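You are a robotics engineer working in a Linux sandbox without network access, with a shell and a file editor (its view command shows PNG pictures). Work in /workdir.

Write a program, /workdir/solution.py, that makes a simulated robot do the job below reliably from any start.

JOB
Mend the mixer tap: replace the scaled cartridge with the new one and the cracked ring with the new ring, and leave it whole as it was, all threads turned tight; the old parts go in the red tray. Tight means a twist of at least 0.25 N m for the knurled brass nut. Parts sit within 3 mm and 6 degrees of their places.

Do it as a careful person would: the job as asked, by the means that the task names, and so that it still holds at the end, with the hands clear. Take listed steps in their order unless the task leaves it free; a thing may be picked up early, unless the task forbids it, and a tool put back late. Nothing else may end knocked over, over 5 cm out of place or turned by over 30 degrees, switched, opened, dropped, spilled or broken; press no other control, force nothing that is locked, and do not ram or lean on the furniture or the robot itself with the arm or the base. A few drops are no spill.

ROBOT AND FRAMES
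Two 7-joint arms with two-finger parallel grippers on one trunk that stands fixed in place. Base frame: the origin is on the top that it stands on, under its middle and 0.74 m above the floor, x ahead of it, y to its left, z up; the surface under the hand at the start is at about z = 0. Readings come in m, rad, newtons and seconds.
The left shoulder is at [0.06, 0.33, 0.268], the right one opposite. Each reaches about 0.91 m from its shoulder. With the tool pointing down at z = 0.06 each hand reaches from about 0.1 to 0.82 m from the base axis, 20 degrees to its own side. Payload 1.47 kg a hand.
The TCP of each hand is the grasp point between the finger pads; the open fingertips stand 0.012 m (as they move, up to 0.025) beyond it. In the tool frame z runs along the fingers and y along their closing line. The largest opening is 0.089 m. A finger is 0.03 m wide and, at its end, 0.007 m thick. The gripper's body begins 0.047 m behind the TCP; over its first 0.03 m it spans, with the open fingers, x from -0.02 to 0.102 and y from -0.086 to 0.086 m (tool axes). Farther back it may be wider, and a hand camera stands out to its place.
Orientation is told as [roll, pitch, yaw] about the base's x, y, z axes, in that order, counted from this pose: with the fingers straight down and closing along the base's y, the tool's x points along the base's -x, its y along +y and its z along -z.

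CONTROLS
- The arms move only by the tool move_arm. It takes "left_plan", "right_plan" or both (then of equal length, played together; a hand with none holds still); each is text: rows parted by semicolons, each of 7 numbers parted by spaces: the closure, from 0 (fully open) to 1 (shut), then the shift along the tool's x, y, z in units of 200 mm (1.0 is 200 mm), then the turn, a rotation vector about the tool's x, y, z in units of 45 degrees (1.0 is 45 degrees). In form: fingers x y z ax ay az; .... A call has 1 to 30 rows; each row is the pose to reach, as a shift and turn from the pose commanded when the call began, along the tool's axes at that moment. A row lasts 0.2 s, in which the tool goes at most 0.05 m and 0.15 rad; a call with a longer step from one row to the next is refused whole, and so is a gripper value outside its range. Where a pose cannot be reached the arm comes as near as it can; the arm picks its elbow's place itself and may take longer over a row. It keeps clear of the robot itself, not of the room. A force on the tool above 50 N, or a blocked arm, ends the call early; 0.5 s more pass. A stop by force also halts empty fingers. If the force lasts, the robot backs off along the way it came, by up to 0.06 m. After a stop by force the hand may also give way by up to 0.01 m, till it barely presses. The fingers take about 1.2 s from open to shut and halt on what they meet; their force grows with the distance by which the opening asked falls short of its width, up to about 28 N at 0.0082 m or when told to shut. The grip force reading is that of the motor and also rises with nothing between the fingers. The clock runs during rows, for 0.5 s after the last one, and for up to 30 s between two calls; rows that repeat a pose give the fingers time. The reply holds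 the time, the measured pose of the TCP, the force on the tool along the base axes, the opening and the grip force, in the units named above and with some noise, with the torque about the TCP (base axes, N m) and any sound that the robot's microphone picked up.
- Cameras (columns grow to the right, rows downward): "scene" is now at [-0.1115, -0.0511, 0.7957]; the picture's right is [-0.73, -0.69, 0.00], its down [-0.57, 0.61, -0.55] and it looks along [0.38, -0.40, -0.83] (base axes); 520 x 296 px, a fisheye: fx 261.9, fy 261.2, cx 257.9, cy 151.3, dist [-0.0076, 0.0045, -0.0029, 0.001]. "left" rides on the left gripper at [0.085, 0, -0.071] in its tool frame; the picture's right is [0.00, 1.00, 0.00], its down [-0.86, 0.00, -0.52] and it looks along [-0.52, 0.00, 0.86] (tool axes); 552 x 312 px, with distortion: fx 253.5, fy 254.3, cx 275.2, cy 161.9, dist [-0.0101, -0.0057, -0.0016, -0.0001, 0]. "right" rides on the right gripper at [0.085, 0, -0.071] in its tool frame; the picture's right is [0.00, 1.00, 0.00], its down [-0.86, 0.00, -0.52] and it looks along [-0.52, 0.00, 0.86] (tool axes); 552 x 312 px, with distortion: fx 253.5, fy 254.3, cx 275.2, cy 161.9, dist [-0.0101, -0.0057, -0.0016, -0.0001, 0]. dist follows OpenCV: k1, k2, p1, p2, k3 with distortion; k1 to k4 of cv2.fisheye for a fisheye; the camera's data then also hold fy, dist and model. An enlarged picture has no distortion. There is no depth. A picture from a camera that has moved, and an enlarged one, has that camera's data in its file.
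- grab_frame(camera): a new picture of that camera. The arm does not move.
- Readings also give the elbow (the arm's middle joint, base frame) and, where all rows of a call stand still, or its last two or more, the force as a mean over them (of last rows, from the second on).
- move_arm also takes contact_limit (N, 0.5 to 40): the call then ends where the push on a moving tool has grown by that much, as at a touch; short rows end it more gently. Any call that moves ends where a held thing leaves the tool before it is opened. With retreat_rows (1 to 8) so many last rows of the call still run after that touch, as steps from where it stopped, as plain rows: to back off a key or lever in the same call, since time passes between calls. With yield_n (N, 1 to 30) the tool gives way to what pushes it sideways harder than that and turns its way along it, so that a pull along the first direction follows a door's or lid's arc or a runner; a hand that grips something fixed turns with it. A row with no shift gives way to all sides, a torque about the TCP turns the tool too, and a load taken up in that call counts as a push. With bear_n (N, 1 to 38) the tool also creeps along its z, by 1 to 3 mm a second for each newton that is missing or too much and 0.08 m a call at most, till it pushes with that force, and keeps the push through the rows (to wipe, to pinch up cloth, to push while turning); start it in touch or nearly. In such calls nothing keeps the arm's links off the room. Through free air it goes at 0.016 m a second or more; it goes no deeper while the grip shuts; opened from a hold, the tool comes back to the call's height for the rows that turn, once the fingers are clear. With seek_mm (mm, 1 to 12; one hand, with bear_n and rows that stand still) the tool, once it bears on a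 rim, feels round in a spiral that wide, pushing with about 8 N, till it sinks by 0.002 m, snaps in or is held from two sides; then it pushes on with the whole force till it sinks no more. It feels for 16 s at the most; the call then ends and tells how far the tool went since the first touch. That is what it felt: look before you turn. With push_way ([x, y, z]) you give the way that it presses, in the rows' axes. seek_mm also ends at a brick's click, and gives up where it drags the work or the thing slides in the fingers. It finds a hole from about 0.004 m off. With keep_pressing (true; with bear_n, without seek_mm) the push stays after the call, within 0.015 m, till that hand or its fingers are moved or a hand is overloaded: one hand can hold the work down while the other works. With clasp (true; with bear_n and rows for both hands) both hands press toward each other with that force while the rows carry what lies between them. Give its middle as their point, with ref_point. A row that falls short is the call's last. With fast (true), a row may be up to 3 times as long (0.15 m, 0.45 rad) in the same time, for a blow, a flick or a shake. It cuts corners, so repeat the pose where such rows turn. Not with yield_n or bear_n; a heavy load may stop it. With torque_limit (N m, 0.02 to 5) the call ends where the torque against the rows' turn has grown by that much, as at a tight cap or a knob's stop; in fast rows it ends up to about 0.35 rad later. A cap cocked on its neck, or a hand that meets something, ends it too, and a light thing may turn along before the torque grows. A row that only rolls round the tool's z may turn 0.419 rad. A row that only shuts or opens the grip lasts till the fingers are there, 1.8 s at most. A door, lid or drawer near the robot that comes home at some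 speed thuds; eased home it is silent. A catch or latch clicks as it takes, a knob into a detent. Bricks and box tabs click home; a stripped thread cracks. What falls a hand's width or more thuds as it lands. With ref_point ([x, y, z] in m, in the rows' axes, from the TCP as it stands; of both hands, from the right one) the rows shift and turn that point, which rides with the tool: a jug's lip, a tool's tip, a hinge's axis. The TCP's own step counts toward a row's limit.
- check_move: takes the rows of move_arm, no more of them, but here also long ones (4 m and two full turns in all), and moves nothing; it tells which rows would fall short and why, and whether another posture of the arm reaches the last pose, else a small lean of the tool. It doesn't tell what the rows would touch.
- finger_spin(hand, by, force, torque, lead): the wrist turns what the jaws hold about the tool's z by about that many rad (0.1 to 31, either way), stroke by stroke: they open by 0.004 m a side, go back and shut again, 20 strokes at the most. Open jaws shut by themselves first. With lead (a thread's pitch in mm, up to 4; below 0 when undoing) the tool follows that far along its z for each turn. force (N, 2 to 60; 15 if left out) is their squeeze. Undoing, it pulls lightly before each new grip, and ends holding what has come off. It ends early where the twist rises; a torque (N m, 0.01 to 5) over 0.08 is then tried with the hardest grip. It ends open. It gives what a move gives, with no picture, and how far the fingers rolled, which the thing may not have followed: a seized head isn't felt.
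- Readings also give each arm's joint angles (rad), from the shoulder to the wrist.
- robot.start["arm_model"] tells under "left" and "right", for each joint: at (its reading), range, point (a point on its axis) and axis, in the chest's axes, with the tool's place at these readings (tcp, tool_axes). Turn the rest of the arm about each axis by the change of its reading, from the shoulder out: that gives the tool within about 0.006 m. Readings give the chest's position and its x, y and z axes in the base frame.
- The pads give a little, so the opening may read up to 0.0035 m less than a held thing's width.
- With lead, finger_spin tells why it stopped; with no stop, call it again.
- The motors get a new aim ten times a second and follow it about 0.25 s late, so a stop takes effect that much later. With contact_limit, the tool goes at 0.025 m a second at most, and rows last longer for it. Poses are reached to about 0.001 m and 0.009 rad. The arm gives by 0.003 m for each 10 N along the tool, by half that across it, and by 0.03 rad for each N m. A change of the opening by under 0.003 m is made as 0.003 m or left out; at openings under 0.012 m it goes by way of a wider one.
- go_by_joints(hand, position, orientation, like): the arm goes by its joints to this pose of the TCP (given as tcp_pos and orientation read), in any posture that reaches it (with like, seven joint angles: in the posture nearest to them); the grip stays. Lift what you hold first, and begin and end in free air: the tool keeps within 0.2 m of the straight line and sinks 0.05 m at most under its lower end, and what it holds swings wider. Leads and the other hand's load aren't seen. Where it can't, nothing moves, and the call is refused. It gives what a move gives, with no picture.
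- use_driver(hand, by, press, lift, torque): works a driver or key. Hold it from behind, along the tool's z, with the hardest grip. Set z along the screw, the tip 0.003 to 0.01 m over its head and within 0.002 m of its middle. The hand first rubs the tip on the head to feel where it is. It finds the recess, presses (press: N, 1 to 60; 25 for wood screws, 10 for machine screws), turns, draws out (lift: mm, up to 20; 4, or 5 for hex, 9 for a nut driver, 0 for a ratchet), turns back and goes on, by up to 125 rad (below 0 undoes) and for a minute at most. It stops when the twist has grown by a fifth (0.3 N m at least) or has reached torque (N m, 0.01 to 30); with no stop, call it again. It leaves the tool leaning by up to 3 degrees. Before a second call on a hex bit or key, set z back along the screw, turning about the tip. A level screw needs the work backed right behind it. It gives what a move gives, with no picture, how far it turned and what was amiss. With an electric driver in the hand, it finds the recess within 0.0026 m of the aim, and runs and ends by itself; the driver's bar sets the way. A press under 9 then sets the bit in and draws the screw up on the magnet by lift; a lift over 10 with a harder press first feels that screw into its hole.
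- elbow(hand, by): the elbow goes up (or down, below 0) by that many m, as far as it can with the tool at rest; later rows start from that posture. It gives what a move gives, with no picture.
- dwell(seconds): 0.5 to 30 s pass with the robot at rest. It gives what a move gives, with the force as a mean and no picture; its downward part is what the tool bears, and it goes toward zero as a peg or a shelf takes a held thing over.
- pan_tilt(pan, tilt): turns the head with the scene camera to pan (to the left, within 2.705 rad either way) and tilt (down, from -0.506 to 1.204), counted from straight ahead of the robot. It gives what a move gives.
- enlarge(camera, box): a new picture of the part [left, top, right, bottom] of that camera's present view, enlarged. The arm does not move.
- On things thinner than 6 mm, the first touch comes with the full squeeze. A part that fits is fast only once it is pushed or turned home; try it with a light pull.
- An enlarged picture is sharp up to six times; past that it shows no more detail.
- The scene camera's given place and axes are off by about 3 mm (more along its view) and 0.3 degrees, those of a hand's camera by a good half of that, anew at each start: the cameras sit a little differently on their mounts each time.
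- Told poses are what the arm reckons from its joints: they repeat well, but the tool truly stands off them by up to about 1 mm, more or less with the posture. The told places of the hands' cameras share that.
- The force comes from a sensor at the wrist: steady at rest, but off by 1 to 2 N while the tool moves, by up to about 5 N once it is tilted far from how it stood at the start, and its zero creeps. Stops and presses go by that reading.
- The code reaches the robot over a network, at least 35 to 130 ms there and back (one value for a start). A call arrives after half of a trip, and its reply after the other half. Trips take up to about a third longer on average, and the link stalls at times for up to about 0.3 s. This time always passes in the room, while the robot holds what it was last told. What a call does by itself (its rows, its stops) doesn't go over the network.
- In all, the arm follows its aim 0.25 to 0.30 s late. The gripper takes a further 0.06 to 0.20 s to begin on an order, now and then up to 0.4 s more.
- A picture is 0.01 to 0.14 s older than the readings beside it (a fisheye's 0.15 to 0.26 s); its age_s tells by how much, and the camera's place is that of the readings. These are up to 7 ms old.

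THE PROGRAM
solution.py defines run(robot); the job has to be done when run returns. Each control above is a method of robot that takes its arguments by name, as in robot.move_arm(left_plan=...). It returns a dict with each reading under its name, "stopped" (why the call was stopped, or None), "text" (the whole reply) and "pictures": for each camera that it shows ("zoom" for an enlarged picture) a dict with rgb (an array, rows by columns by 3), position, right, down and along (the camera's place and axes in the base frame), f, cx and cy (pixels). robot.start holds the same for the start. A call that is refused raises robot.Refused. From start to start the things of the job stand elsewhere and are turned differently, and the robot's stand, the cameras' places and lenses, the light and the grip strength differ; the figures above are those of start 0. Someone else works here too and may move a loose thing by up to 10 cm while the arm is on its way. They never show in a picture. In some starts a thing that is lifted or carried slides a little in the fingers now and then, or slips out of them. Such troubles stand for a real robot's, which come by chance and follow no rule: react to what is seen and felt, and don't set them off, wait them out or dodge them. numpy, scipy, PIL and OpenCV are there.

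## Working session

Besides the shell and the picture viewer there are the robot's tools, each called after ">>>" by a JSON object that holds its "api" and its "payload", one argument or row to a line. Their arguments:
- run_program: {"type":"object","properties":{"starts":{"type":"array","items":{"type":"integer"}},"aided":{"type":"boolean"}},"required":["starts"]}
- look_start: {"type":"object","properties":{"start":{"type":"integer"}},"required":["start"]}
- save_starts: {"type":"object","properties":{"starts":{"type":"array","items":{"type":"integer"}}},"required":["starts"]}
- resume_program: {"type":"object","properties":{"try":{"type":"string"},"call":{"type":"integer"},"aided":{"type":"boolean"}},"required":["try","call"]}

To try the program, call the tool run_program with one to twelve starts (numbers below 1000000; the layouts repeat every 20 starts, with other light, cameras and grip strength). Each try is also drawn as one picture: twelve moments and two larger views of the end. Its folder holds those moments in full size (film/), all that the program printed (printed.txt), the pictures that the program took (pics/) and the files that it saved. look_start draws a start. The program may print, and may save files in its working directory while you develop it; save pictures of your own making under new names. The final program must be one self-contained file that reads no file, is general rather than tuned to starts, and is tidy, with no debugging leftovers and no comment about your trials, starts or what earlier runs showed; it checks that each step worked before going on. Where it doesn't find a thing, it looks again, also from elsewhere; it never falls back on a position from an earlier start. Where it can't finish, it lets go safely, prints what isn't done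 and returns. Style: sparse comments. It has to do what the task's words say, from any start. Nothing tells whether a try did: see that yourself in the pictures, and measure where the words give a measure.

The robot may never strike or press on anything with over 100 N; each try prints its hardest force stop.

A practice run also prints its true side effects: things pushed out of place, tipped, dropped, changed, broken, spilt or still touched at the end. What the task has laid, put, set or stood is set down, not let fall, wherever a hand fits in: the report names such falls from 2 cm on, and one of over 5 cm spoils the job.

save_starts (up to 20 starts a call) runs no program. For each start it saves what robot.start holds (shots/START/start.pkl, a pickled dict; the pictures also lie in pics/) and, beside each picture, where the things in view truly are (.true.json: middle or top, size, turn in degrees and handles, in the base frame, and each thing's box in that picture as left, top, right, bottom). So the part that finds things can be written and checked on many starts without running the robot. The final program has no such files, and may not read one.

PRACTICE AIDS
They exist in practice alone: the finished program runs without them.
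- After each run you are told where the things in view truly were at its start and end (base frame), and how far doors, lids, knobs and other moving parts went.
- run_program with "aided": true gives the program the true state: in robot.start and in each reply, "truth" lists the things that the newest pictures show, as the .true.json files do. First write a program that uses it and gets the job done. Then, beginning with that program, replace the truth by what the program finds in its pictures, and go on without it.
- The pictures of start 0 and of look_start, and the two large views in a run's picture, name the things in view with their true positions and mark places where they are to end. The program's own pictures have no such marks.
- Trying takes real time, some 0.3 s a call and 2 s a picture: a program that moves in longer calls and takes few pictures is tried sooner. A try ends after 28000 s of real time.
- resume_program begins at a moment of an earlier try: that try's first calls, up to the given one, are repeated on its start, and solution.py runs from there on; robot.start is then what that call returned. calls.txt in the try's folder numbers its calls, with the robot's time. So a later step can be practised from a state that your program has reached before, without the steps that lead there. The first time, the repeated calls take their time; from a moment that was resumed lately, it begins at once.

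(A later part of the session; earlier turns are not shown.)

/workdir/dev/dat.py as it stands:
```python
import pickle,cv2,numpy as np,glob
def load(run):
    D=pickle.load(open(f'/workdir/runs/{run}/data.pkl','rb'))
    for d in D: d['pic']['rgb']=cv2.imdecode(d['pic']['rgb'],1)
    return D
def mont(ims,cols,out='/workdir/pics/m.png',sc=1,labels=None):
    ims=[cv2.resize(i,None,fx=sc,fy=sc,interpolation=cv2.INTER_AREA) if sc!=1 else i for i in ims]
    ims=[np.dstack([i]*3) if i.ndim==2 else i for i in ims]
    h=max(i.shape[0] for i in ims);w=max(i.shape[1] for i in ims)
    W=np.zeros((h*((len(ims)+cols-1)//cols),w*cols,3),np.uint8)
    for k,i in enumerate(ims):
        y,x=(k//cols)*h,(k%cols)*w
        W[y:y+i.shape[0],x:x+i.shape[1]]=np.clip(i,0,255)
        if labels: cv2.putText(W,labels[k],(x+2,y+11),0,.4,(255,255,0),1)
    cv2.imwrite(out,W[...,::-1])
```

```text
  inhand held0 scaled cartridge [-0.8 -1.9 37.9] dyaw 0 tilt 0 gap 0.0094
  inhand held1 scaled cartridge [-0.4 -2.5 38. ] dyaw 1 tilt 1 gap 0.0094
  set scaled cartridge 0.075 0.0748 [0.004, 0.07] 0
body gap 0.0526
  pull tap [(-2.2, 0.0, 0), (-8.6, 0.1, 0), (-11.8, 0.0, 0), (-15.6, 0.1, 0), (-18.1, 0.9, 0), (-21.7, 2.3, 1), (-21.6, 4.0, 1), (-21.8, 7.0, 2), (-21.8, 8.6, 2), (-22.5, 10.3, 3), (-22.3, 12.3, 3), (-22.0, 14.3, 4)]
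real 384.44032549858093

start 8: the program ran to its end; ended at 281 s after 154 calls; force stops 0; side effects: none; picture: runs/012_start8/film.png
truly, at the start (base frame, m): mixer tap body middle [0.386, 0.046, 0.054], turned -56.0 degrees; new cartridge middle [0.424, 0.314, 0.037], turned -72.0 degrees; new ring middle [0.447, 0.248, 0.008], turned -72.0 degrees; chrome cover middle [0.351, 0.097, 0.113], turned -56.0 degrees; chrome lever middle [0.371, 0.068, 0.147], turned -56.0 degrees; scrap tray top [0.445, -0.238, 0.004], turned -97.0 degrees; leaflet middle [0.641, -0.03, 0.133], turned -92.0 degrees; red tray middle [0.445, -0.238, 0.013], turned -97.0 degrees; parts tray middle [0.436, 0.281, 0.006], turned -72.0 degrees
truly, at the end (base frame, m): mixer tap body middle [0.384, 0.047, 0.054], turned -56.0 degrees; new cartridge middle [0.424, 0.314, 0.037], turned -72.0 degrees; new ring middle [0.447, 0.248, 0.008], turned -72.0 degrees; knurled brass nut middle [0.17, -0.061, 0.013], turned 160.0 degrees; chrome cover middle [0.292, -0.11, 0.018], turned -56.0 degrees; chrome lever middle [0.23, -0.009, 0.014], turned -56.0 degrees; scaled cartridge middle [0.449, -0.195, 0.037], turned -97.0 degrees; cracked ring middle [0.443, -0.243, 0.008], turned 166.0 degrees; scrap tray top [0.445, -0.238, 0.004], turned -97.0 degrees; parts tray middle [0.436, 0.281, 0.006], turned -72.0 degrees; leaflet middle [0.641, -0.03, 0.133], turned -92.0 degrees
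.0, 0), (-10.3, 0.0, 0), (-0.5, 5.8, 0)]
spot chrome cover (np.float64(0.028484955871216237), array([ 0.29, -0.11]), np.float64(2.1642082724729685), np.float64(0.036152659323584635))
  inhand held0 chrome cover [ 0.8 -0.8 14.5] dyaw -180 tilt 0 gap 0.0537
  inhand held1 chrome cover [ 0.5 -0.1 14.4] dyaw 180 tilt 0 gap 0.0537
  set chrome cover 0.032 0.0321 [0.0, 0.036] 0
spin t 136.3 l [0.3494, 0.0985, 0.1319] [-0.007, 0.002, -1.125] F [-0.2, 0.2, 0.0] M [-0.03, -0.02, -0.01] gap 0.068 0.0 ['fingers rolled: -17.802', 'strokes: 6']
   T mixer tap body [0.384, 0.047, 0.054] -56.0 0 [0.0, 0.107]
   T knurled brass nut [0.349, 0.099, 0.116] -117.0 0 [0.103, 0.129]
spin t 169.9 l [0.3492, 0.0984, 0.1385] [-0.003, 0.002, -0.949] F [0.0, 0.0, -0.9] M [-0.01, -0.02, -0.01] gap 0.0456 27.5 ['fingers rolled: -6.458', 'strokes: 3', 'stopped: it has come off its thread and is still held']
   T mixer tap body [0.384, 0.047, 0.054] -56.0 0 [0.0, 0.107]
   T knurled brass nut [0.349, 0.098, 0.122] -108.0 1 [0.109, 0.136]
  inhand grip knurled brass nut [-0.2 -0.3 16.5] dyaw -54 tilt 1 gap 0.0456
spot knurled brass nut (np.float64(0.0262465996885767), array([ 0.17, -0.06]), np.float64(3.735004599267865), np.float64(0.03626109243031033))
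  inhand held0 knurled brass nut [ 0.3 -0.1 16.3] dyaw -54 tilt 1 gap 0.0456
  inhand held1 knurled brass nut [ 0.2 -0.5 16.2] dyaw -54 tilt 1 gap 0.0456
  set knurled brass nut 0.029 0.0292 [0.0, 0.026] 0
  inhand grip cracked ring [ 0.6 -0.1 21.6] dyaw 180 tilt 0 gap 0.034
  pull ring [(-0.5, 2.0, 0), (-0.6, 4.2, 0)]
  inhand held0 cracked ring [ 1.5 -0.1 21.2] dyaw 180 tilt 0 gap 0.034
  inhand held1 cracked ring [ 1.3 -0.2 21.6] dyaw 173 tilt 0 gap 0.0335
  set cracked ring 0.0295 0.0293 [0.004, 0.012] 0
  inhand grip scaled cartridge [-0.8  1.6 38.2] dyaw -180 tilt 0 gap 0.0089
  pull cartridge [(-5.1, 0.0, 0), (-9.9, 0.1, 0), (-13.1, 0.8, 0), (-15.3, 1.2, 0), (-14.8, 3.9, 0), (-15.0, 5.1, 0), (-14.8, 7.5, 0), (-13.6, 10.5, 0), (-13.3, 13.0, 0), (-7.9, 17.5, 0), (-1.3, 23.2, 0)]
  inhand held0 scaled cartridge [-1.1  1.8 38.4] dyaw -180 tilt 0 gap 0.0089
  inhand held1 scaled cartridge [-1.   2.1 38.3] dyaw 180 tilt 0 gap 0.0089
  set scaled cartridge 0.075 0.0755 [0.004, 0.07] 0
body gap 0.0529
  pull tap [(-4.5, -0.1, 0), (-7.6, 0.1, 0), (-11.1, 0.2, 0), (-15.1, 0.5, 0), (-18.5, 0.7, 0), (-21.7, 3.7, 1), (-21.7, 5.7, 2), (-22.0, 7.8, 3), (-22.6, 15.8, 5), (-20.8, 20.0, 6), (-22.5, 21.9, 6), (-21.8, 23.3, 7)]
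real 412.0205547809601

start 9: the program ran to its end; ended at 274 s after 148 calls; force stops 0; side effects: none; picture: runs/012_start9/film.png
truly, at the start (base frame, m): mixer tap body middle [0.266, 0.007, 0.054], turned -142.0 degrees; new cartridge middle [0.344, 0.312, 0.037], turned -101.0 degrees; new ring middle [0.333, 0.243, 0.008], turned -101.0 degrees; chrome cover middle [0.315, 0.046, 0.113], turned -142.0 degrees; chrome lever middle [0.287, 0.024, 0.147], turned -142.0 degrees; scrap tray top [0.381, -0.269, 0.004], turned -90.0 degrees; leaflet middle [0.567, 0.07, 0.133], turned -86.0 degrees; red tray middle [0.381, -0.269, 0.013], turned -90.0 degrees; parts tray middle [0.34, 0.277, 0.006], turned -101.0 degrees
truly, at the end (base frame, m): mixer tap body middle [0.27, 0.009, 0.054], turned -140.0 degrees; new cartridge middle [0.344, 0.312, 0.037], turned -101.0 degrees; new ring middle [0.333, 0.243, 0.008], turned -101.0 degrees; chrome cover middle [0.37, -0.089, 0.018], turned 138.0 degrees; chrome lever middle [0.216, -0.185, 0.014], turned -172.0 degrees; scaled cartridge middle [0.383, -0.226, 0.037], turned 91.0 degrees; cracked ring middle [0.381, -0.275, 0.008], turned -179.0 degrees; scrap tray top [0.381, -0.269, 0.004], turned -90.0 degrees; parts tray middle [0.34, 0.277, 0.006], turned -101.0 degrees; leaflet middle [0.567, 0.07, 0.133], turned -86.0 degrees
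0.5 -0.3 14.1] dyaw 1 tilt 0 gap 0.0536
  pull cover [(-4.8, 0.0, 0), (-10.0, 0.0, 0), (-0.6, 4.9, 0)]
spot chrome cover (np.float64(0.028989102323010513), array([ 0.37, -0.09]), np.float64(-4.049163864626845), np.float64(0.03957607015682724))
  inhand held0 chrome cover [ 0.3  0.2 14. ] dyaw 1 tilt 0 gap 0.0536
  inhand held1 chrome cover [-1.4 -0.2 14.2] dyaw 10 tilt 0 gap 0.0528
  set chrome cover 0.032 0.0321 [0.0, 0.036] 0
spin t 149.4 l [0.3141, 0.0469, 0.1319] [-0.003, 0.002, -1.293] F [-0.2, 0.3, 0.3] M [-0.04, -0.04, 0.0] gap 0.068 0.0 ['fingers rolled: -17.802', 'strokes: 6']
   T mixer tap body [0.266, 0.008, 0.054] -141.0 0 [0.0, 0.107]
   T knurled brass nut [0.314, 0.047, 0.116] 159.0 0 [0.103, 0.129]
spin t 168.1 l [0.3137, 0.0473, 0.1375] [0.0, -0.004, -1.122] F [0.0, 0.1, -0.8] M [0.0, 0.0, -0.01] gap 0.0456 27.2 ['fingers rolled: -3.316', 'strokes: 2', 'stopped: it has come off its thread and is still held']
   T mixer tap body [0.266, 0.008, 0.054] -141.0 0 [0.0, 0.107]
   T knurled brass nut [0.314, 0.048, 0.122] -12.0 0 [0.109, 0.135]
  inhand grip knurled brass nut [ 0.6  0.6 15.5] dyaw 52 tilt 0 gap 0.0456
spot knurled brass nut (np.float64(0.023930650425612154), array([0.45, 0.39]), np.float64(-2.478367537831948), np.float64(0.03524803310358127))
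  inhand held0 knurled brass nut [-0.  -0.1 15.7] dyaw 52 tilt 0 gap 0.0456
  inhand held1 knurled brass nut [ 0.3  0.3 29.1] dyaw 55 tilt 0 gap 0.0456
  set knurled brass nut 0.029 0.0418 [0.0, 0.026] 0
  inhand grip cracked ring [-0.3 -0.5 22.3] dyaw 1 tilt 0 gap 0.0339
  pull ring [(-0.1, 1.9, 0), (0.1, 4.1, 0)]
  inhand held0 cracked ring [-0.1 -0.4 22.3] dyaw 1 tilt 0 gap 0.0339
  inhand held1 cracked ring [ 0.5 -0.4 22.7] dyaw 1 tilt 0 gap 0.0339
  set cracked ring 0.0295 0.0303 [0.004, 0.012] 0
  inhand grip scaled cartridge [-0.4 -1.3 38.7] dyaw 1 tilt 0 gap 0.0091
  pull cartridge [(-4.8, 0.0, 0), (-9.6, 0.1, 0), (-10.6, 0.7, 0), (-12.3, 2.0, 0), (-12.5, 3.6, 0), (-12.3, 5.7, 0), (-12.3, 7.8, 0), (-11.4, 12.5, 0), (-0.9, 22.1, 0)]
  inhand held0 scaled cartridge [ 0.3 -1.6 38.2] dyaw 0 tilt 0 gap 0.0091
  inhand held1 scaled cartridge [-1.3 -1.7 39.3] dyaw 1 tilt 0 gap 0.0091
  set scaled cartridge 0.075 0.0761 [0.004, 0.07] 0
body gap 0.0528
  pull tap [(-8.2, 0.2, 0), (-12.0, 0.3, 0), (-14.4, 0.5, 0), (-20.8, 2.3, 1), (-21.6, 4.1, 1), (-21.7, 5.7, 1), (-21.9, 8.0, 2), (-22.2, 9.5, 3), (-22.5, 11.9, 3), (-22.5, 13.1, 3), (-21.7, 15.4, 4), (-21.5, 18.0, 4)]
real 400.15866136550903

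start 10: the program ran to its end; ended at 275 s after 150 calls; force stops 0; side effects: none; picture: runs/012_start10/film.png
truly, at the start (base frame, m): mixer tap body middle [0.32, -0.323, 0.054], turned -138.0 degrees; new cartridge middle [0.371, -0.01, 0.037], turned -100.0 degrees; new ring middle [0.361, -0.079, 0.008], turned -100.0 degrees; chrome cover middle [0.366, -0.281, 0.113], turned -138.0 degrees; chrome lever middle [0.34, -0.305, 0.147], turned -138.0 degrees; scrap tray top [0.336, -0.563, 0.004], turned -120.0 degrees; red tray middle [0.336, -0.563, 0.013], turned -120.0 degrees; parts tray middle [0.367, -0.044, 0.006], turned -100.0 degrees; leaflet middle [0.565, -0.298, 0.133], turned -87.0 degrees
truly, at the end (base frame, m): mixer tap body middle [0.322, -0.322, 0.054], turned -137.0 degrees; new cartridge middle [0.371, -0.01, 0.037], turned -100.0 degrees; new ring middle [0.361, -0.079, 0.008], turned -100.0 degrees; knurled brass nut middle [0.22, 0.0, 0.013], turned -140.0 degrees; chrome cover middle [0.17, -0.079, 0.018], turned -138.0 degrees; chrome lever middle [0.26, -0.194, 0.014], turned -108.0 degrees; scaled cartridge middle [0.356, -0.527, 0.037], turned -120.0 degrees; cracked ring middle [0.334, -0.567, 0.008], turned 151.0 degrees; scrap tray top [0.336, -0.563, 0.004], turned -120.0 degrees; parts tray middle [0.367, -0.044, 0.006], turned -100.0 degrees; leaflet middle [0.565, -0.298, 0.133], turned -87.0 degrees
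36
  pull cover [(-5.0, 0.0, 0), (-1.0, 3.9, 0)]
spot chrome cover (np.float64(0.02657769034053009), array([ 0.17, -0.08]), np.float64(-2.4085543677521746), np.float64(0.037229161315197046))
  inhand held0 chrome cover [-0.2  0.1 14.4] dyaw 0 tilt 0 gap 0.0536
  inhand held1 chrome cover [-0.4  0.  14. ] dyaw 0 tilt 1 gap 0.0536
  set chrome cover 0.032 0.0322 [0.0, 0.036] 0
spin t 142.2 r [0.3651, -0.2816, 0.132] [-0.005, 0.012, -0.12] F [0.2, 0.4, 0.1] M [-0.05, 0.03, 0.01] gap 0.0683 0.2 ['fingers rolled: -17.977', 'strokes: 6']
   T mixer tap body [0.32, -0.323, 0.054] -138.0 0 [0.0, 0.107]
   T knurled brass nut [0.366, -0.281, 0.116] 171.0 0 [0.103, 0.129]
spin t 160.5 r [0.3655, -0.282, 0.1383] [-0.004, 0.016, 0.583] F [0.1, 0.1, -0.7] M [-0.01, 0.01, 0.01] gap 0.0458 26.6 ['fingers rolled: -3.84', 'strokes: 2', 'stopped: it has come off its thread and is still held']
   T mixer tap body [0.32, -0.323, 0.054] -138.0 0 [0.0, 0.107]
   T knurled brass nut [0.366, -0.281, 0.122] 31.0 1 [0.108, 0.136]
  inhand grip knurled brass nut [-1.2  0.6 16.3] dyaw -2 tilt 1 gap 0.0458
spot knurled brass nut (np.float64(0.02550003684217669), array([2.20000000e-01, 5.55111512e-16]), np.float64(-2.4085543677521746), np.float64(0.03537075409062371))
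  inhand held0 knurled brass nut [-0.9  0.5 16.9] dyaw -2 tilt 1 gap 0.0458
  inhand held1 knurled brass nut [-0.1  0.3 16.7] dyaw -2 tilt 1 gap 0.0458
  set knurled brass nut 0.029 0.029 [0.0, 0.026] 0
  inhand grip cracked ring [-0.1  0.  22.3] dyaw 0 tilt 0 gap 0.0339
  pull ring [(0.0, 2.5, 0), (-0.4, 3.2, 0)]
  inhand held0 cracked ring [-0.5  0.3 21.6] dyaw 0 tilt 0 gap 0.0339
  inhand held1 cracked ring [-0.5  0.  23. ] dyaw 1 tilt 0 gap 0.0339
  set cracked ring 0.0295 0.0303 [0.004, 0.012] 0
  inhand grip scaled cartridge [-0.9 -1.2 37.6] dyaw 0 tilt 1 gap 0.0091
  pull cartridge [(-4.0, 0.2, 0), (-8.9, 0.3, 0), (-11.8, 1.0, 0), (-11.7, 2.5, 0), (-11.5, 4.0, 0), (-11.7, 6.3, 0), (-11.7, 8.0, 0), (-11.6, 10.7, 0), (-11.8, 12.1, 0), (-6.6, 16.4, 0), (0.0, 22.6, 0)]
  inhand held0 scaled cartridge [-1.2 -1.8 37.7] dyaw 0 tilt 1 gap 0.0091
  inhand held1 scaled cartridge [-0.2 -1.5 37.4] dyaw 0 tilt 1 gap 0.0091
  set scaled cartridge 0.075 0.0748 [0.004, 0.07] 1
body gap 0.0528
  pull tap [(-3.6, -0.1, 0), (-10.3, 0.1, 0), (-16.8, 0.2, 0), (-19.7, 1.5, 0), (-20.7, 2.6, 1), (-21.4, 4.0, 1), (-22.1, 6.0, 2), (-22.0, 7.5, 2), (-22.1, 9.2, 3), (-22.3, 11.5, 3), (-21.9, 13.7, 4), (-21.6, 21.6, 6)]
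real 398.3676555156708

start 11: the program ran to its end; ended at 275 s after 155 calls; force stops 0; side effects: none; picture: runs/012_start11/film.png
truly, at the start (base frame, m): mixer tap body middle [0.242, -0.255, 0.054], turned -128.0 degrees; new cartridge middle [0.277, 0.017, 0.037], turned -71.0 degrees; new ring middle [0.302, -0.048, 0.008], turned -71.0 degrees; chrome cover middle [0.28, -0.206, 0.113], turned -128.0 degrees; chrome lever middle [0.259, -0.233, 0.147], turned -128.0 degrees; leaflet middle [0.529, -0.17, 0.133], turned -89.0 degrees; red tray middle [0.247, -0.576, 0.013], turned -96.0 degrees; parts tray middle [0.29, -0.015, 0.006], turned -71.0 degrees
truly, at the end (base frame, m): mixer tap body middle [0.243, -0.253, 0.054], turned -128.0 degrees; new cartridge middle [0.277, 0.017, 0.037], turned -71.0 degrees; new ring middle [0.302, -0.048, 0.008], turned -71.0 degrees; knurled brass nut middle [0.41, -0.49, 0.013], turned -169.0 degrees; chrome cover middle [0.161, -0.071, 0.018], turned 173.0 degrees; chrome lever middle [0.318, -0.417, 0.014], turned -128.0 degrees; scaled cartridge middle [0.253, -0.534, 0.037], turned 84.0 degrees; parts tray middle [0.29, -0.015, 0.006], turned -71.0 degrees; leaflet middle [0.529, -0.17, 0.133], turned -89.0 degrees; red towel middle [0.399, 0.39, 0.023], its own corners [[0.438, 0.42, 0.006], [0.444, 0.507, 0.015], [0.411, 0.377, 0.056], [0.321, 0.273, 0.001]], 20% lying open
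ilt 0 gap 0.0537
  pull cover [(-3.7, 0.0, 0), (-10.3, 0.0, 0), (-2.2, 5.3, 0)]
spot chrome cover (np.float64(0.028508814939633285), array([ 0.16, -0.07]), np.float64(-3.2812189937493397), np.float64(0.03499999999999999))
  inhand held0 chrome cover [ 0.1 -0.3 14. ] dyaw 0 tilt 0 gap 0.0537
  inhand held1 chrome cover [ 0.3  0.4 14.7] dyaw 1 tilt 0 gap 0.0537
  set chrome cover 0.032 0.032 [0.0, 0.036] 0
spin t 143.8 r [0.2784, -0.2063, 0.131] [-0.016, -0.005, 0.242] F [-0.5, 0.0, 0.5] M [-0.02, -0.07, 0.0] gap 0.0677 0.1 ['fingers rolled: -17.977', 'strokes: 6']
   T mixer tap body [0.241, -0.256, 0.054] -128.0 0 [0.0, 0.107]
   T knurled brass nut [0.279, -0.206, 0.116] -178.0 0 [0.103, 0.129]
spin t 162.2 r [0.2784, -0.2063, 0.1372] [-0.012, 0.005, 0.943] F [-0.4, 0.1, -0.4] M [-0.03, -0.06, -0.01] gap 0.0452 27.9 ['fingers rolled: -3.84', 'strokes: 2', 'stopped: it has come off its thread and is still held']
   T mixer tap body [0.241, -0.256, 0.054] -128.0 0 [0.0, 0.107]
   T knurled brass nut [0.279, -0.206, 0.122] 43.0 2 [0.109, 0.136]
  inhand grip knurled brass nut [-0.7 -0.1 15.2] dyaw -11 tilt 2 gap 0.0452
spot knurled brass nut (np.float64(0.025093688397079327), array([ 0.41, -0.49]), np.float64(-2.7576202181510405), np.float64(0.037737083052722636))
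  inhand held0 knurled brass nut [ 0.1  0.2 15.2] dyaw -11 tilt 2 gap 0.0452
  inhand held1 knurled brass nut [-1.1  0.1 15. ] dyaw -11 tilt 1 gap 0.0452
  set knurled brass nut 0.029 0.0279 [0.0, 0.027] 1
  inhand grip cracked ring [ 0.2  0.1 22.5] dyaw 0 tilt 0 gap 0.034
  pull ring [(0.0, 1.5, 0), (0.3, 3.4, 0)]
  inhand held0 cracked ring [-0.8  0.2 21.8] dyaw 0 tilt 0 gap 0.034
  inhand held1 cracked ring [-0.9  0.3 21.7] dyaw 1 tilt 0 gap 0.034
  set cracked ring 0.0295 0.0303 [0.004, 0.012] 0
  inhand grip scaled cartridge [-0.1 -1.7 37.6] dyaw 0 tilt 1 gap 0.0092
  pull cartridge [(-4.8, 0.1, 0), (-7.7, 1.3, 0), (-7.6, 4.4, 0), (-7.6, 6.2, 0), (-8.1, 7.5, 0), (-7.6, 10.3, 0), (-7.1, 11.3, 0), (-4.4, 15.8, 0), (-4.8, 16.1, 0), (-0.1, 20.3, 0)]
  inhand held0 scaled cartridge [-0.  -2.2 37.4] dyaw 0 tilt 0 gap 0.0092
  inhand held1 scaled cartridge [-0.3 -1.9 37.3] dyaw 0 tilt 0 gap 0.0092
  set scaled cartridge 0.075 0.0744 [0.004, 0.07] 0
body gap 0.0527
  pull tap [(-2.8, 0.0, 0), (-7.7, 0.1, 0), (-13.3, 0.2, 0), (-15.7, 0.4, 0), (-16.9, 1.2, 0), (-21.7, 2.7, 1), (-21.9, 5.6, 2), (-21.9, 6.8, 2), (-21.5, 8.5, 3), (-21.6, 11.4, 4), (-22.1, 12.5, 4), (-21.7, 15.0, 4)]
real 417.4750945568085

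start 12: the program ran to its end; ended at 252 s after 149 calls; force stops 0; side effects: none; picture: runs/012_start12/film.png
truly, at the start (base frame, m): mixer tap body middle [0.265, 0.087, 0.054], turned -73.0 degrees; new cartridge middle [0.351, 0.38, 0.037], turned -97.0 degrees; new ring middle [0.344, 0.311, 0.008], turned -97.0 degrees; chrome cover middle [0.246, 0.146, 0.113], turned -73.0 degrees; chrome lever middle [0.257, 0.113, 0.147], turned -73.0 degrees; scrap tray top [0.371, -0.178, 0.004], turned -70.0 degrees; red tray middle [0.371, -0.178, 0.013], turned -70.0 degrees; leaflet middle [0.57, 0.155, 0.133], turned -87.0 degrees; parts tray middle [0.348, 0.345, 0.006], turned -97.0 degrees
truly, at the end (base frame, m): mixer tap body middle [0.266, 0.087, 0.054], turned -72.0 degrees; new cartridge middle [0.351, 0.38, 0.037], turned -97.0 degrees; new ring middle [0.344, 0.311, 0.008], turned -97.0 degrees; knurled brass nut middle [0.38, 0.18, 0.013], turned -13.0 degrees; chrome cover middle [0.201, -0.13, 0.018], turned -43.0 degrees; chrome lever middle [0.156, -0.056, 0.014], turned -132.0 degrees; scaled cartridge middle [0.355, -0.139, 0.037], turned -70.0 degrees; cracked ring middle [0.371, -0.183, 0.008], turned -149.0 degrees; scrap tray top [0.371, -0.179, 0.004], turned -70.0 degrees; parts tray middle [0.348, 0.345, 0.006], turned -97.0 degrees; leaflet middle [0.57, 0.155, 0.133], turned -87.0 degrees
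7
  pull cover [(-0.7, 0.0, 0), (-6.8, 0.0, 0), (-2.2, 5.2, 0)]
spot chrome cover (np.float64(0.026052595671090317), array([ 0.2 , -0.13]), np.float64(2.3911010752322315), np.float64(0.036214037191560536))
  inhand held0 chrome cover [ 1.  -0.5 14.4] dyaw -179 tilt 0 gap 0.0537
  inhand held1 chrome cover [-0.  -0.7 15. ] dyaw -180 tilt 0 gap 0.0537
  set chrome cover 0.032 0.0327 [0.0, 0.036] 0
spin t 135.3 l [0.2462, 0.146, 0.1317] [0.0, 0.0, -1.037] F [0.3, -0.2, 0.0] M [0.03, 0.05, 0.01] gap 0.068 0.0 ['fingers rolled: -17.977', 'strokes: 6']
   T mixer tap body [0.264, 0.087, 0.054] -73.0 0 [0.0, 0.107]
   T knurled brass nut [0.246, 0.147, 0.116] -120.0 0 [0.103, 0.129]
spin t 153.3 l [0.2459, 0.1472, 0.1377] [0.0, -0.002, -0.341] F [0.2, -0.2, -1.3] M [0.03, 0.03, 0.0] gap 0.0456 27.1 ['fingers rolled: -3.84', 'strokes: 2', 'stopped: it has come off its thread and is still held']
   T mixer tap body [0.264, 0.087, 0.054] -73.0 0 [0.0, 0.107]
   T knurled brass nut [0.246, 0.147, 0.123] 100.0 0 [0.11, 0.136]
  inhand grip knurled brass nut [-0.1 -0.2 14.7] dyaw 120 tilt 0 gap 0.0456
spot knurled brass nut (np.float64(0.02596379037772711), array([0.38, 0.18]), np.float64(3.9618974020271276), np.float64(0.03219829417434562))
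  inhand held0 knurled brass nut [-0.  -0.1 14.8] dyaw 120 tilt 0 gap 0.0456
  inhand held1 knurled brass nut [-0.4 -0.2 14.9] dyaw 120 tilt 0 gap 0.0456
  set knurled brass nut 0.029 0.0281 [0.0, 0.026] 0
  inhand grip cracked ring [-0.3  0.3 22.2] dyaw 180 tilt 0 gap 0.034
  pull ring [(-0.6, 1.7, 0), (-0.5, 4.0, 0)]
  inhand held0 cracked ring [ 0.9  0.2 21.9] dyaw 180 tilt 0 gap 0.034
  inhand held1 cracked ring [ 0.5  0.8 17. ] dyaw -170 tilt 1 gap 0.0333
  set cracked ring 0.0295 0.0287 [0.008, 0.016] 1
  inhand grip scaled cartridge [-0.4  2.1 38.5] dyaw -180 tilt 0 gap 0.0092
  pull cartridge [(-5.3, 0.0, 0), (-8.4, 1.4, 0), (-8.6, 3.2, 0), (-8.1, 5.7, 0), (-8.7, 7.2, 0), (-8.6, 9.3, 0), (-8.7, 11.6, 0), (-8.3, 14.0, 0), (-4.4, 17.4, 0), (-5.2, 18.1, 0), (-0.5, 22.7, 0)]
  inhand held0 scaled cartridge [-0.3  1.8 38.1] dyaw -180 tilt 0 gap 0.0092
  inhand held1 scaled cartridge [-0.9  1.5 38.2] dyaw 180 tilt 1 gap 0.0092
  set scaled cartridge 0.075 0.0758 [0.004, 0.07] 1
body gap 0.0527
  pull tap [(-4.1, 0.0, 0), (-8.2, 0.1, 0), (-12.0, 0.0, 0), (-15.7, 0.2, 0), (-20.4, 0.7, 0), (-21.7, 3.5, 1), (-21.8, 5.6, 2), (-22.5, 7.4, 2), (-21.8, 9.5, 3), (-22.4, 11.5, 3), (-22.1, 13.4, 4), (-22.7, 15.2, 4)]
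real 376.7206566333771

start 13: the program ran to its end; ended at 271 s after 148 calls; force stops 0; side effects: none; picture: runs/012_start13/film.png
truly, at the start (base frame, m): mixer tap body middle [0.339, 0.012, 0.054], turned -140.0 degrees; new cartridge middle [0.385, 0.347, 0.037], turned -79.0 degrees; new ring middle [0.399, 0.279, 0.008], turned -79.0 degrees; chrome cover middle [0.386, 0.051, 0.113], turned -140.0 degrees; chrome lever middle [0.359, 0.029, 0.147], turned -140.0 degrees; scrap tray top [0.396, -0.224, 0.004], turned -90.0 degrees; red tray middle [0.396, -0.224, 0.013], turned -90.0 degrees; leaflet middle [0.588, 0.079, 0.133], turned -87.0 degrees; parts tray middle [0.393, 0.313, 0.006], turned -79.0 degrees
truly, at the end (base frame, m): mixer tap body middle [0.343, 0.012, 0.054], turned -140.0 degrees; new cartridge middle [0.385, 0.347, 0.037], turned -79.0 degrees; new ring middle [0.399, 0.279, 0.008], turned -79.0 degrees; knurled brass nut middle [0.251, -0.18, 0.013], turned 92.0 degrees; chrome cover middle [0.161, 0.049, 0.018], turned -139.0 degrees; chrome lever middle [0.254, 0.148, 0.014], turned -140.0 degrees; scaled cartridge middle [0.399, -0.183, 0.037], turned 90.0 degrees; cracked ring middle [0.397, -0.229, 0.008], turned -179.0 degrees; scrap tray top [0.396, -0.224, 0.004], turned -90.0 degrees; parts tray middle [0.393, 0.313, 0.006], turned -79.0 degrees; leaflet middle [0.588, 0.079, 0.133], turned -87.0 degrees
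4  0.4 13.3] dyaw 0 tilt 0 gap 0.0537
  pull cover [(-5.1, 0.1, 0), (-9.8, 0.1, 0), (0.1, 6.7, 0)]
spot chrome cover (np.float64(0.028219734518471998), array([0.16, 0.05]), np.float64(-2.443460952792061), np.float64(0.03499999999999999))
  inhand held0 chrome cover [ 1.2  0.5 13.6] dyaw 0 tilt 0 gap 0.0537
  inhand held1 chrome cover [ 0.2  0.6 13.9] dyaw 1 tilt 0 gap 0.0537
  set chrome cover 0.032 0.0314 [0.0, 0.036] 0
spin t 140.2 l [0.3853, 0.0534, 0.1317] [-0.005, 0.014, -1.164] F [0.1, 0.0, -0.3] M [0.0, 0.01, 0.0] gap 0.0681 0.1 ['fingers rolled: -17.802', 'strokes: 6']
   T mixer tap body [0.338, 0.012, 0.054] -140.0 0 [0.0, 0.107]
   T knurled brass nut [0.386, 0.053, 0.116] 160.0 0 [0.103, 0.129]
spin t 173.5 l [0.3854, 0.052, 0.1377] [-0.01, 0.014, -1.166] F [0.0, 0.1, -1.1] M [-0.01, 0.0, 0.01] gap 0.0459 26.7 ['fingers rolled: -6.283', 'strokes: 3', 'stopped: it has come off its thread and is still held']
   T mixer tap body [0.338, 0.012, 0.054] -140.0 0 [0.0, 0.107]
   T knurled brass nut [0.385, 0.052, 0.122] 160.0 2 [0.109, 0.136]
  inhand grip knurled brass nut [-0.4  0.7 14.7] dyaw -133 tilt 2 gap 0.0459
spot knurled brass nut (np.float64(0.026906391410501752), array([ 0.25, -0.18]), np.float64(-2.443460952792061), np.float64(0.035788982344732725))
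  inhand held0 knurled brass nut [ 0.5  0.3 15.1] dyaw -133 tilt 2 gap 0.0459
  inhand held1 knurled brass nut [ 0.2 -0.3 16.4] dyaw -128 tilt 1 gap 0.0456
  set knurled brass nut 0.029 0.0287 [0.0, 0.026] 0
  inhand grip cracked ring [-0.2  0.4 22.9] dyaw 0 tilt 0 gap 0.0339
  pull ring [(-0.3, 1.8, 0), (0.1, 3.8, 0)]
  inhand held0 cracked ring [-0.2  0.  22.9] dyaw 0 tilt 0 gap 0.0339
  inhand held1 cracked ring [-1.2 -0.7 24.1] dyaw 0 tilt 0 gap 0.0339
  set cracked ring 0.0295 0.0309 [0.004, 0.012] 0
  inhand grip scaled cartridge [ 1.5 -1.1 37.6] dyaw 0 tilt 0 gap 0.0093
  pull cartridge [(-4.1, 0.0, 0), (-10.4, 0.0, 0), (-15.5, 0.1, 0), (-16.5, 2.2, 0), (-16.4, 4.0, 0), (-16.3, 6.1, 0), (-14.7, 14.0, 0), (-10.7, 18.3, 0), (-2.0, 25.2, 0)]
  inhand held0 scaled cartridge [ 1.  -1.6 37.6] dyaw 0 tilt 1 gap 0.0093
  inhand held1 scaled cartridge [ 1.1 -1.9 42.3] dyaw 0 tilt 0 gap 0.0087
  set scaled cartridge 0.075 0.0789 [0.004, 0.07] 0
body gap 0.0528
  pull tap [(-0.2, 0.2, 0), (-4.0, 0.3, 0), (-12.6, 0.4, 0), (-16.7, 0.6, 0), (-21.7, 2.2, 1), (-21.5, 3.8, 1), (-22.3, 5.5, 2), (-22.4, 7.9, 2), (-22.3, 9.7, 3), (-22.0, 11.4, 3), (-22.5, 13.3, 4), (-22.3, 14.8, 4)]
real 391.9199755191803

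start 14: the program ran to its end; ended at 261 s after 153 calls; force stops 0; side effects: none; picture: runs/012_start14/film.png
truly, at the start (base frame, m): mixer tap body middle [0.334, -0.38, 0.054], turned -127.0 degrees; new cartridge middle [0.333, -0.027, 0.037], turned -80.0 degrees; new ring middle [0.346, -0.095, 0.008], turned -80.0 degrees; chrome cover middle [0.371, -0.33, 0.113], turned -127.0 degrees; chrome lever middle [0.35, -0.358, 0.147], turned -127.0 degrees; scrap tray top [0.342, -0.647, 0.004], turned -92.0 degrees; red tray middle [0.342, -0.647, 0.013], turned -92.0 degrees; leaflet middle [0.587, -0.374, 0.133], turned -91.0 degrees; parts tray middle [0.34, -0.061, 0.006], turned -80.0 degrees
truly, at the end (base frame, m): mixer tap body middle [0.335, -0.376, 0.054], turned -124.0 degrees; new cartridge middle [0.333, -0.027, 0.037], turned -80.0 degrees; new ring middle [0.346, -0.095, 0.008], turned -80.0 degrees; knurled brass nut middle [0.18, -0.58, 0.013], turned -107.0 degrees; chrome cover middle [0.501, -0.051, 0.018], turned -127.0 degrees; chrome lever middle [0.169, -0.118, 0.014], turned -126.0 degrees; scaled cartridge middle [0.346, -0.607, 0.037], turned 88.0 degrees; cracked ring middle [0.343, -0.652, 0.008], turned 179.0 degrees; scrap tray top [0.342, -0.647, 0.004], turned -92.0 degrees; parts tray middle [0.34, -0.061, 0.006], turned -80.0 degrees; leaflet middle [0.587, -0.374, 0.133], turned -91.0 degrees
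0536
  pull cover [(-4.8, 0.0, 0), (-9.9, 0.1, 0), (-0.1, 5.7, 0)]
spot chrome cover (np.float64(0.02575328166320612), array([ 0.5 , -0.05]), np.float64(-2.2165681500327987), np.float64(0.04304303125600396))
  inhand held0 chrome cover [-1.1  0.4 14.3] dyaw 1 tilt 0 gap 0.0536
  inhand held1 chrome cover [-1.3  0.2 14.5] dyaw 0 tilt 0 gap 0.0536
  set chrome cover 0.032 0.0324 [0.0, 0.036] 0
spin t 138.4 r [0.3687, -0.3295, 0.1321] [0.003, 0.002, -0.269] F [0.1, -0.1, -0.2] M [0.02, 0.01, 0.0] gap 0.0681 0.1 ['fingers rolled: -17.977', 'strokes: 6']
   T mixer tap body [0.332, -0.38, 0.054] -126.0 0 [0.0, 0.107]
   T knurled brass nut [0.369, -0.329, 0.116] -176.0 0 [0.103, 0.129]
spin t 156.5 r [0.368, -0.329, 0.1377] [0.002, 0.005, 0.431] F [-0.1, 0.3, -1.1] M [-0.04, -0.02, 0.0] gap 0.046 27.7 ['fingers rolled: -3.84', 'strokes: 2', 'stopped: it has come off its thread and is still held']
   T mixer tap body [0.332, -0.38, 0.054] -126.0 0 [0.0, 0.107]
   T knurled brass nut [0.368, -0.329, 0.122] 44.0 0 [0.109, 0.135]
  inhand grip knurled brass nut [-0.1 -0.  15.7] dyaw 19 tilt 0 gap 0.046
spot knurled brass nut (np.float64(0.02557398281351026), array([ 0.18, -0.58]), np.float64(-2.2165681500327987), np.float64(0.035157418562497954))
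  inhand held0 knurled brass nut [-0.6 -0.5 16.2] dyaw 19 tilt 0 gap 0.046
  inhand held1 knurled brass nut [-0.   0.8 16.1] dyaw 20 tilt 0 gap 0.046
  set knurled brass nut 0.029 0.0289 [0.0, 0.026] 0
  inhand grip cracked ring [ 0.8 -0.1 22. ] dyaw 1 tilt 0 gap 0.0341
  pull ring [(-0.5, 1.7, 0), (-0.3, 3.9, 0)]
  inhand held0 cracked ring [ 0.2 -0.1 21.9] dyaw 1 tilt 0 gap 0.0341
  inhand held1 cracked ring [ 0.7 -0.4 21.7] dyaw 1 tilt 0 gap 0.0341
  set cracked ring 0.0295 0.0301 [0.004, 0.012] 0
  inhand grip scaled cartridge [ 1.2 -1.1 37.6] dyaw 1 tilt 1 gap 0.0091
  pull cartridge [(-5.9, 0.0, 0), (-10.6, 0.2, 0), (-12.5, 2.2, 0), (-12.4, 4.2, 0), (-12.5, 6.5, 0), (-12.4, 8.1, 0), (-12.4, 10.4, 0), (-12.6, 11.9, 0), (-7.1, 16.6, 0), (-7.6, 18.3, 0), (-0.1, 23.1, 0)]
  inhand held0 scaled cartridge [ 1.2 -1.8 37.6] dyaw 1 tilt 0 gap 0.0091
  inhand held1 scaled cartridge [ 0.9 -1.5 41.2] dyaw 0 tilt 0 gap 0.0088
  set scaled cartridge 0.075 0.0779 [0.004, 0.07] 0
body gap 0.0528
  pull tap [(-4.5, 0.0, 0), (-9.5, 0.2, 0), (-13.6, 0.3, 0), (-18.7, 0.9, 0), (-21.2, 2.0, 0), (-21.8, 4.4, 1), (-21.9, 5.6, 2), (-22.0, 7.5, 2), (-22.4, 9.8, 3), (-22.6, 11.1, 3), (-22.2, 13.4, 4), (-20.6, 22.4, 6)]
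real 369.14264726638794

start 15: the program ran to its end; ended at 265 s after 151 calls; force stops 0; side effects: none; picture: runs/012_start15/film.png
truly, at the start (base frame, m): mixer tap body middle [0.309, -0.033, 0.054], turned -95.0 degrees; new cartridge middle [0.383, 0.297, 0.037], turned -100.0 degrees; new ring middle [0.373, 0.228, 0.008], turned -100.0 degrees; chrome cover middle [0.314, 0.029, 0.113], turned -95.0 degrees; chrome lever middle [0.311, -0.006, 0.147], turned -95.0 degrees; scrap tray top [0.321, -0.312, 0.004], turned -104.0 degrees; leaflet middle [0.525, -0.092, 0.133], turned -91.0 degrees; red tray middle [0.321, -0.312, 0.013], turned -104.0 degrees; parts tray middle [0.378, 0.263, 0.006], turned -100.0 degrees
truly, at the end (base frame, m): mixer tap body middle [0.31, -0.028, 0.054], turned -93.0 degrees; new cartridge middle [0.383, 0.297, 0.037], turned -100.0 degrees; new ring middle [0.373, 0.228, 0.008], turned -100.0 degrees; knurled brass nut middle [0.52, 0.239, 0.013], turned -114.0 degrees; chrome cover middle [0.16, 0.01, 0.018], turned -31.0 degrees; chrome lever middle [0.148, -0.105, 0.014], turned -154.0 degrees; scaled cartridge middle [0.329, -0.271, 0.037], turned -104.0 degrees; cracked ring middle [0.321, -0.317, 0.008], turned -12.0 degrees; scrap tray top [0.321, -0.312, 0.004], turned -104.0 degrees; parts tray middle [0.378, 0.263, 0.006], turned -100.0 degrees; leaflet middle [0.525, -0.092, 0.133], turned -91.0 degrees
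aw -179 tilt 0 gap 0.0535
  pull cover [(-4.6, 0.0, 0), (-9.8, 0.1, 0), (-0.3, 6.3, 0)]
spot chrome cover (np.float64(0.02848265454543899), array([0.16, 0.01]), np.float64(2.5307274153917776), np.float64(0.03413316612024944))
  inhand held0 chrome cover [-0.4  0.9 13.7] dyaw -179 tilt 0 gap 0.0535
  inhand held1 chrome cover [-0.9 -0.2 14.8] dyaw -176 tilt 1 gap 0.0535
  set chrome cover 0.032 0.032 [0.0, 0.036] 0
spin t 139.9 l [0.3115, 0.0311, 0.1321] [0.007, -0.007, -1.305] F [0.0, -0.4, -0.3] M [0.06, 0.0, 0.0] gap 0.0675 0.2 ['fingers rolled: -17.802', 'strokes: 6']
   T mixer tap body [0.307, -0.031, 0.054] -94.0 0 [0.0, 0.107]
   T knurled brass nut [0.312, 0.031, 0.116] -154.0 0 [0.103, 0.129]
spin t 158.2 l [0.3112, 0.0313, 0.1372] [0.004, -0.01, -0.604] F [-0.2, -0.4, -1.0] M [0.06, -0.03, 0.0] gap 0.0452 27.8 ['fingers rolled: -3.84', 'strokes: 2', 'stopped: it has come off its thread and is still held']
   T mixer tap body [0.307, -0.031, 0.054] -94.0 0 [0.0, 0.107]
   T knurled brass nut [0.311, 0.031, 0.122] 67.0 1 [0.108, 0.135]
  inhand grip knurled brass nut [ 0.1 -0.4 15.2] dyaw 102 tilt 1 gap 0.0452
spot knurled brass nut (np.float64(0.025106871180700523), array([0.52, 0.24]), np.float64(2.5307274153917776), np.float64(0.040410294131984166))
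  inhand held0 knurled brass nut [ 0.3 -0.2 15.5] dyaw 102 tilt 1 gap 0.0452
  inhand held1 knurled brass nut [-0.7  0.1 15.5] dyaw 101 tilt 1 gap 0.0452
  set knurled brass nut 0.029 0.0289 [0.0, 0.026] 0
  inhand grip cracked ring [ 0.5  0.3 22.1] dyaw -179 tilt 0 gap 0.034
  pull ring [(-0.4, 2.2, 0), (-0.3, 3.2, 0)]
  inhand held0 cracked ring [ 0.8  0.1 22.1] dyaw -179 tilt 0 gap 0.034
  inhand held1 cracked ring [ 0.6  0.5 22.1] dyaw -179 tilt 0 gap 0.034
  set cracked ring 0.0295 0.0301 [0.004, 0.012] 0
  inhand grip scaled cartridge [ 0.2  1.8 38.3] dyaw -179 tilt 0 gap 0.0092
  pull cartridge [(-5.8, 0.0, 0), (-9.0, 1.0, 0), (-9.8, 3.4, 0), (-9.7, 4.9, 0), (-9.8, 7.2, 0), (-9.8, 8.8, 0), (-9.1, 13.7, 0), (-5.3, 18.1, 0), (-0.7, 21.8, 0)]
  inhand held0 scaled cartridge [-0.4  1.9 38.5] dyaw -179 tilt 0 gap 0.0092
  inhand held1 scaled cartridge [ 0.3  2.  41.1] dyaw 180 tilt 0 gap 0.0088
  set scaled cartridge 0.075 0.0782 [0.004, 0.07] 0
body gap 0.0527
  pull tap [(-5.3, 0.0, 0), (-9.5, 0.0, 0), (-14.1, 0.1, 0), (-15.3, 0.5, 0), (-20.9, 2.1, 1), (-22.9, 3.8, 1), (-22.1, 6.1, 2), (-22.7, 7.7, 2), (-22.7, 10.1, 3), (-22.4, 11.6, 3), (-22.5, 13.9, 4), (-21.4, 16.0, 4)]
real 386.9571466445923

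start 16: the program ran to its end; ended at 268 s after 156 calls; force stops 0; side effects: none; picture: runs/012_start16/film.png
truly, at the start (base frame, m): mixer tap body middle [0.284, -0.314, 0.054], turned -99.0 degrees; new cartridge middle [0.276, 0.068, 0.037], turned -85.0 degrees; new ring middle [0.285, -0.001, 0.008], turned -85.0 degrees; chrome cover middle [0.294, -0.253, 0.113], turned -99.0 degrees; chrome lever middle [0.289, -0.287, 0.147], turned -99.0 degrees; scrap tray top [0.25, -0.596, 0.004], turned -82.0 degrees; leaflet middle [0.489, -0.208, 0.133], turned -94.0 degrees; red tray middle [0.25, -0.596, 0.013], turned -82.0 degrees; parts tray middle [0.281, 0.034, 0.006], turned -85.0 degrees
truly, at the end (base frame, m): mixer tap body middle [0.283, -0.31, 0.054], turned -97.0 degrees; new cartridge middle [0.276, 0.068, 0.037], turned -85.0 degrees; new ring middle [0.285, -0.001, 0.008], turned -85.0 degrees; knurled brass nut middle [0.471, -0.54, 0.013], turned -127.0 degrees; chrome cover middle [0.371, -0.53, 0.018], turned -158.0 degrees; chrome lever middle [0.169, -0.117, 0.014], turned -129.0 degrees; scaled cartridge middle [0.246, -0.555, 0.037], turned 98.0 degrees; parts tray middle [0.281, 0.034, 0.006], turned -85.0 degrees; leaflet middle [0.489, -0.208, 0.133], turned -94.0 degrees; red towel middle [0.398, 0.391, 0.023], its own corners [[0.438, 0.42, 0.006], [0.444, 0.508, 0.015], [0.411, 0.377, 0.056], [0.321, 0.273, 0.001]], 20% lying open
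0536
  pull cover [(-2.8, 0.0, 0), (-8.1, 0.0, 0), (-0.3, 5.2, 0)]
spot chrome cover (np.float64(0.025319628061592176), array([ 0.37, -0.53]), np.float64(-2.7750735106709836), np.float64(0.039493458867364134))
  inhand held0 chrome cover [ 0.7 -0.4 14.9] dyaw 1 tilt 0 gap 0.0536
  inhand held1 chrome cover [ 0.2 -0.7 14.9] dyaw 1 tilt 0 gap 0.0536
  set chrome cover 0.032 0.0329 [0.0, 0.036] 0
spin t 139.0 r [0.2916, -0.2526, 0.1321] [-0.003, 0.0, 0.052] F [0.3, 0.3, 0.0] M [-0.04, 0.04, 0.0] gap 0.068 0.1 ['fingers rolled: -17.977', 'strokes: 6']
   T mixer tap body [0.283, -0.314, 0.054] -98.0 0 [0.0, 0.107]
   T knurled brass nut [0.292, -0.253, 0.116] -145.0 0 [0.103, 0.129]
spin t 157.8 r [0.2919, -0.253, 0.1375] [-0.005, -0.003, 0.752] F [0.4, 0.5, -1.5] M [-0.06, 0.06, -0.01] gap 0.0456 27.5 ['fingers rolled: -3.84', 'strokes: 2', 'stopped: it has come off its thread and is still held']
   T mixer tap body [0.283, -0.314, 0.054] -98.0 0 [0.0, 0.107]
   T knurled brass nut [0.292, -0.253, 0.122] 75.0 1 [0.109, 0.135]
  inhand grip knurled brass nut [-0.   0.  15.5] dyaw 32 tilt 1 gap 0.0456
spot knurled brass nut (np.float64(0.02382128232593932), array([ 0.47, -0.54]), np.float64(-2.7750735106709836), np.float64(0.03720124833556749))
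  inhand held0 knurled brass nut [ 0.1  0.3 15.6] dyaw 32 tilt 1 gap 0.0456
  inhand held1 knurled brass nut [-0.6  0.1 15.8] dyaw 32 tilt 1 gap 0.0456
  set knurled brass nut 0.029 0.0286 [0.0, 0.026] 0
  inhand grip cracked ring [ 0.4  0.3 22.5] dyaw 1 tilt 0 gap 0.034
  pull ring [(-0.5, 1.8, 0), (-0.4, 4.0, 0)]
  inhand held0 cracked ring [ 0.9 -0.2 22.8] dyaw 1 tilt 0 gap 0.034
  inhand held1 cracked ring [ 0.4  0.2 22.3] dyaw 2 tilt 0 gap 0.034
  set cracked ring 0.0295 0.0304 [0.004, 0.012] 0
  inhand grip scaled cartridge [-0.1 -1.7 38.6] dyaw 1 tilt 0 gap 0.0092
  pull cartridge [(-5.4, 0.1, 0), (-10.1, 0.2, 0), (-11.0, 1.2, 0), (-11.2, 4.0, 0), (-11.2, 6.5, 0), (-11.8, 8.1, 0), (-11.4, 9.9, 0), (-11.0, 12.3, 0), (-7.3, 15.8, 0), (-7.2, 17.2, 0), (-1.0, 22.3, 0)]
  inhand held0 scaled cartridge [ 0.7 -1.3 38.8] dyaw 1 tilt 0 gap 0.0092
  inhand held1 scaled cartridge [ 0.3 -1.5 38.7] dyaw 0 tilt 0 gap 0.0092
  set scaled cartridge 0.075 0.0755 [0.004, 0.07] 0
body gap 0.0528
  pull tap [(-4.9, 0.0, 0), (-10.1, 0.2, 0), (-13.6, 0.2, 0), (-16.3, 0.5, 0), (-20.5, 2.6, 1), (-21.8, 4.3, 1), (-21.7, 5.6, 1), (-22.3, 7.4, 2), (-21.9, 9.9, 3), (-22.7, 11.6, 3), (-22.1, 14.0, 4), (-21.1, 21.1, 5)]
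real 402.0028831958771
```

```bash
cd /workdir/runs; for d in 012_start*; do echo -n "$d "; grep -h "pull lever" $d/printed.txt | sed 's/, 0)//g; s/[(]//g' | cut -c13-200; grep -h "MOVED" $d/printed.txt | cut -c1-150| head -4; done; grep -h "inhand held1 chrome lever" 012*/printed.txt | cut -c28-
```

```text
012_start10  [-5.7, 0.0, -1.9, 5.4]
012_start11  [-4.7, 0.0, -9.8, 0.0, -13.6, 0.1, -16.5, 0.1, -18.8, 0.8, -19.5, 1.9, 1), -0.4, 14.0]
012_start12  [-4.4, 0.0, -9.2, 0.0, -0.8, 6.1]
012_start13  [-4.7, 0.0, -8.7, 0.0, -12.8, 0.0, -0.8, 6.0]
012_start14  [-5.7, 0.0, -10.7, 0.0, -14.0, 0.1, -17.0, 0.2, -0.5, 10.5]
012_start15  [-4.3, 0.0, -8.0, 0.0, -11.5, 0.3, -13.9, 0.3, -1.5, 8.3]
012_start16  [-5.0, 0.0, -10.3, 0.0, -13.6, -0.1, -16.9, 0.0, -0.6, 10.2]
012_start4  [-4.6, 0.1, -9.3, 0.1, -13.3, 0.0, -16.4, -0.2, -18.2, 0.5, -0.7, 11.7]
012_start6  [-3.9, 0.0, -10.4, 0.0, -2.2, 6.5]
012_start7  [-3.2, 0.0, -8.0, 0.0, -12.3, 0.0, -0.2, 7.9]
012_start8  [-4.3, 0.0, -8.5, 0.0, -12.6, 0.3, -15.3, 0.2, -16.7, 0.2, -0.6, 11.6]
012_start9  [-5.3, 0.0, -10.1, 0.0, -13.5, 0.4, -0.2, 8.1]
 [-35.5   0.6  13.8] dyaw 0 tilt 0 gap 0.0381
 [-35.1   0.8  14.9] dyaw 0 tilt 0 gap 0.0381
 [34.5  0.4 14.1] dyaw -179 tilt 1 gap 0.0381
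 [-34.    0.3  14.3] dyaw 0 tilt 0 gap 0.0381
 [-35.4   0.7  14.9] dyaw 1 tilt 2 gap 0.038
 [35.8  0.9 13.5] dyaw -180 tilt 0 gap 0.038
 [-34.3  -0.   14.1] dyaw 0 tilt 1 gap 0.038
 [-34.9   0.6  15.6] dyaw 1 tilt 3 gap 0.038
 [-35.3  -0.7  15.2] dyaw 0 tilt 0 gap 0.038
 [-33.6   1.1  14. ] dyaw 1 tilt 1 gap 0.0378
 [34.7 -0.  13.9] dyaw 180 tilt 0 gap 0.0381
 [-34.3  -0.3  13.8] dyaw 0 tilt 0 gap 0.0381
```

```bash
cd /workdir/dev; python3 -c "
from dat import *
ims=[]
tags=['dots','parked chrome lever','cover on','parked chrome cover','nut on','parked knurled brass nut','ring on','stem','collar','near new cartridge','near new ring']
for t in tags:
  for r in ['012_start4','012_start8','012_start10','012_start13','012_start15','012_start16']:
    D=[d for d in load(r) if d['tag']==t]
    ims.append(D[min(2,len(D)-1)]['pic']['rgb'])
mont(ims,6,sc=.48)"
```

```text
(no output)
```

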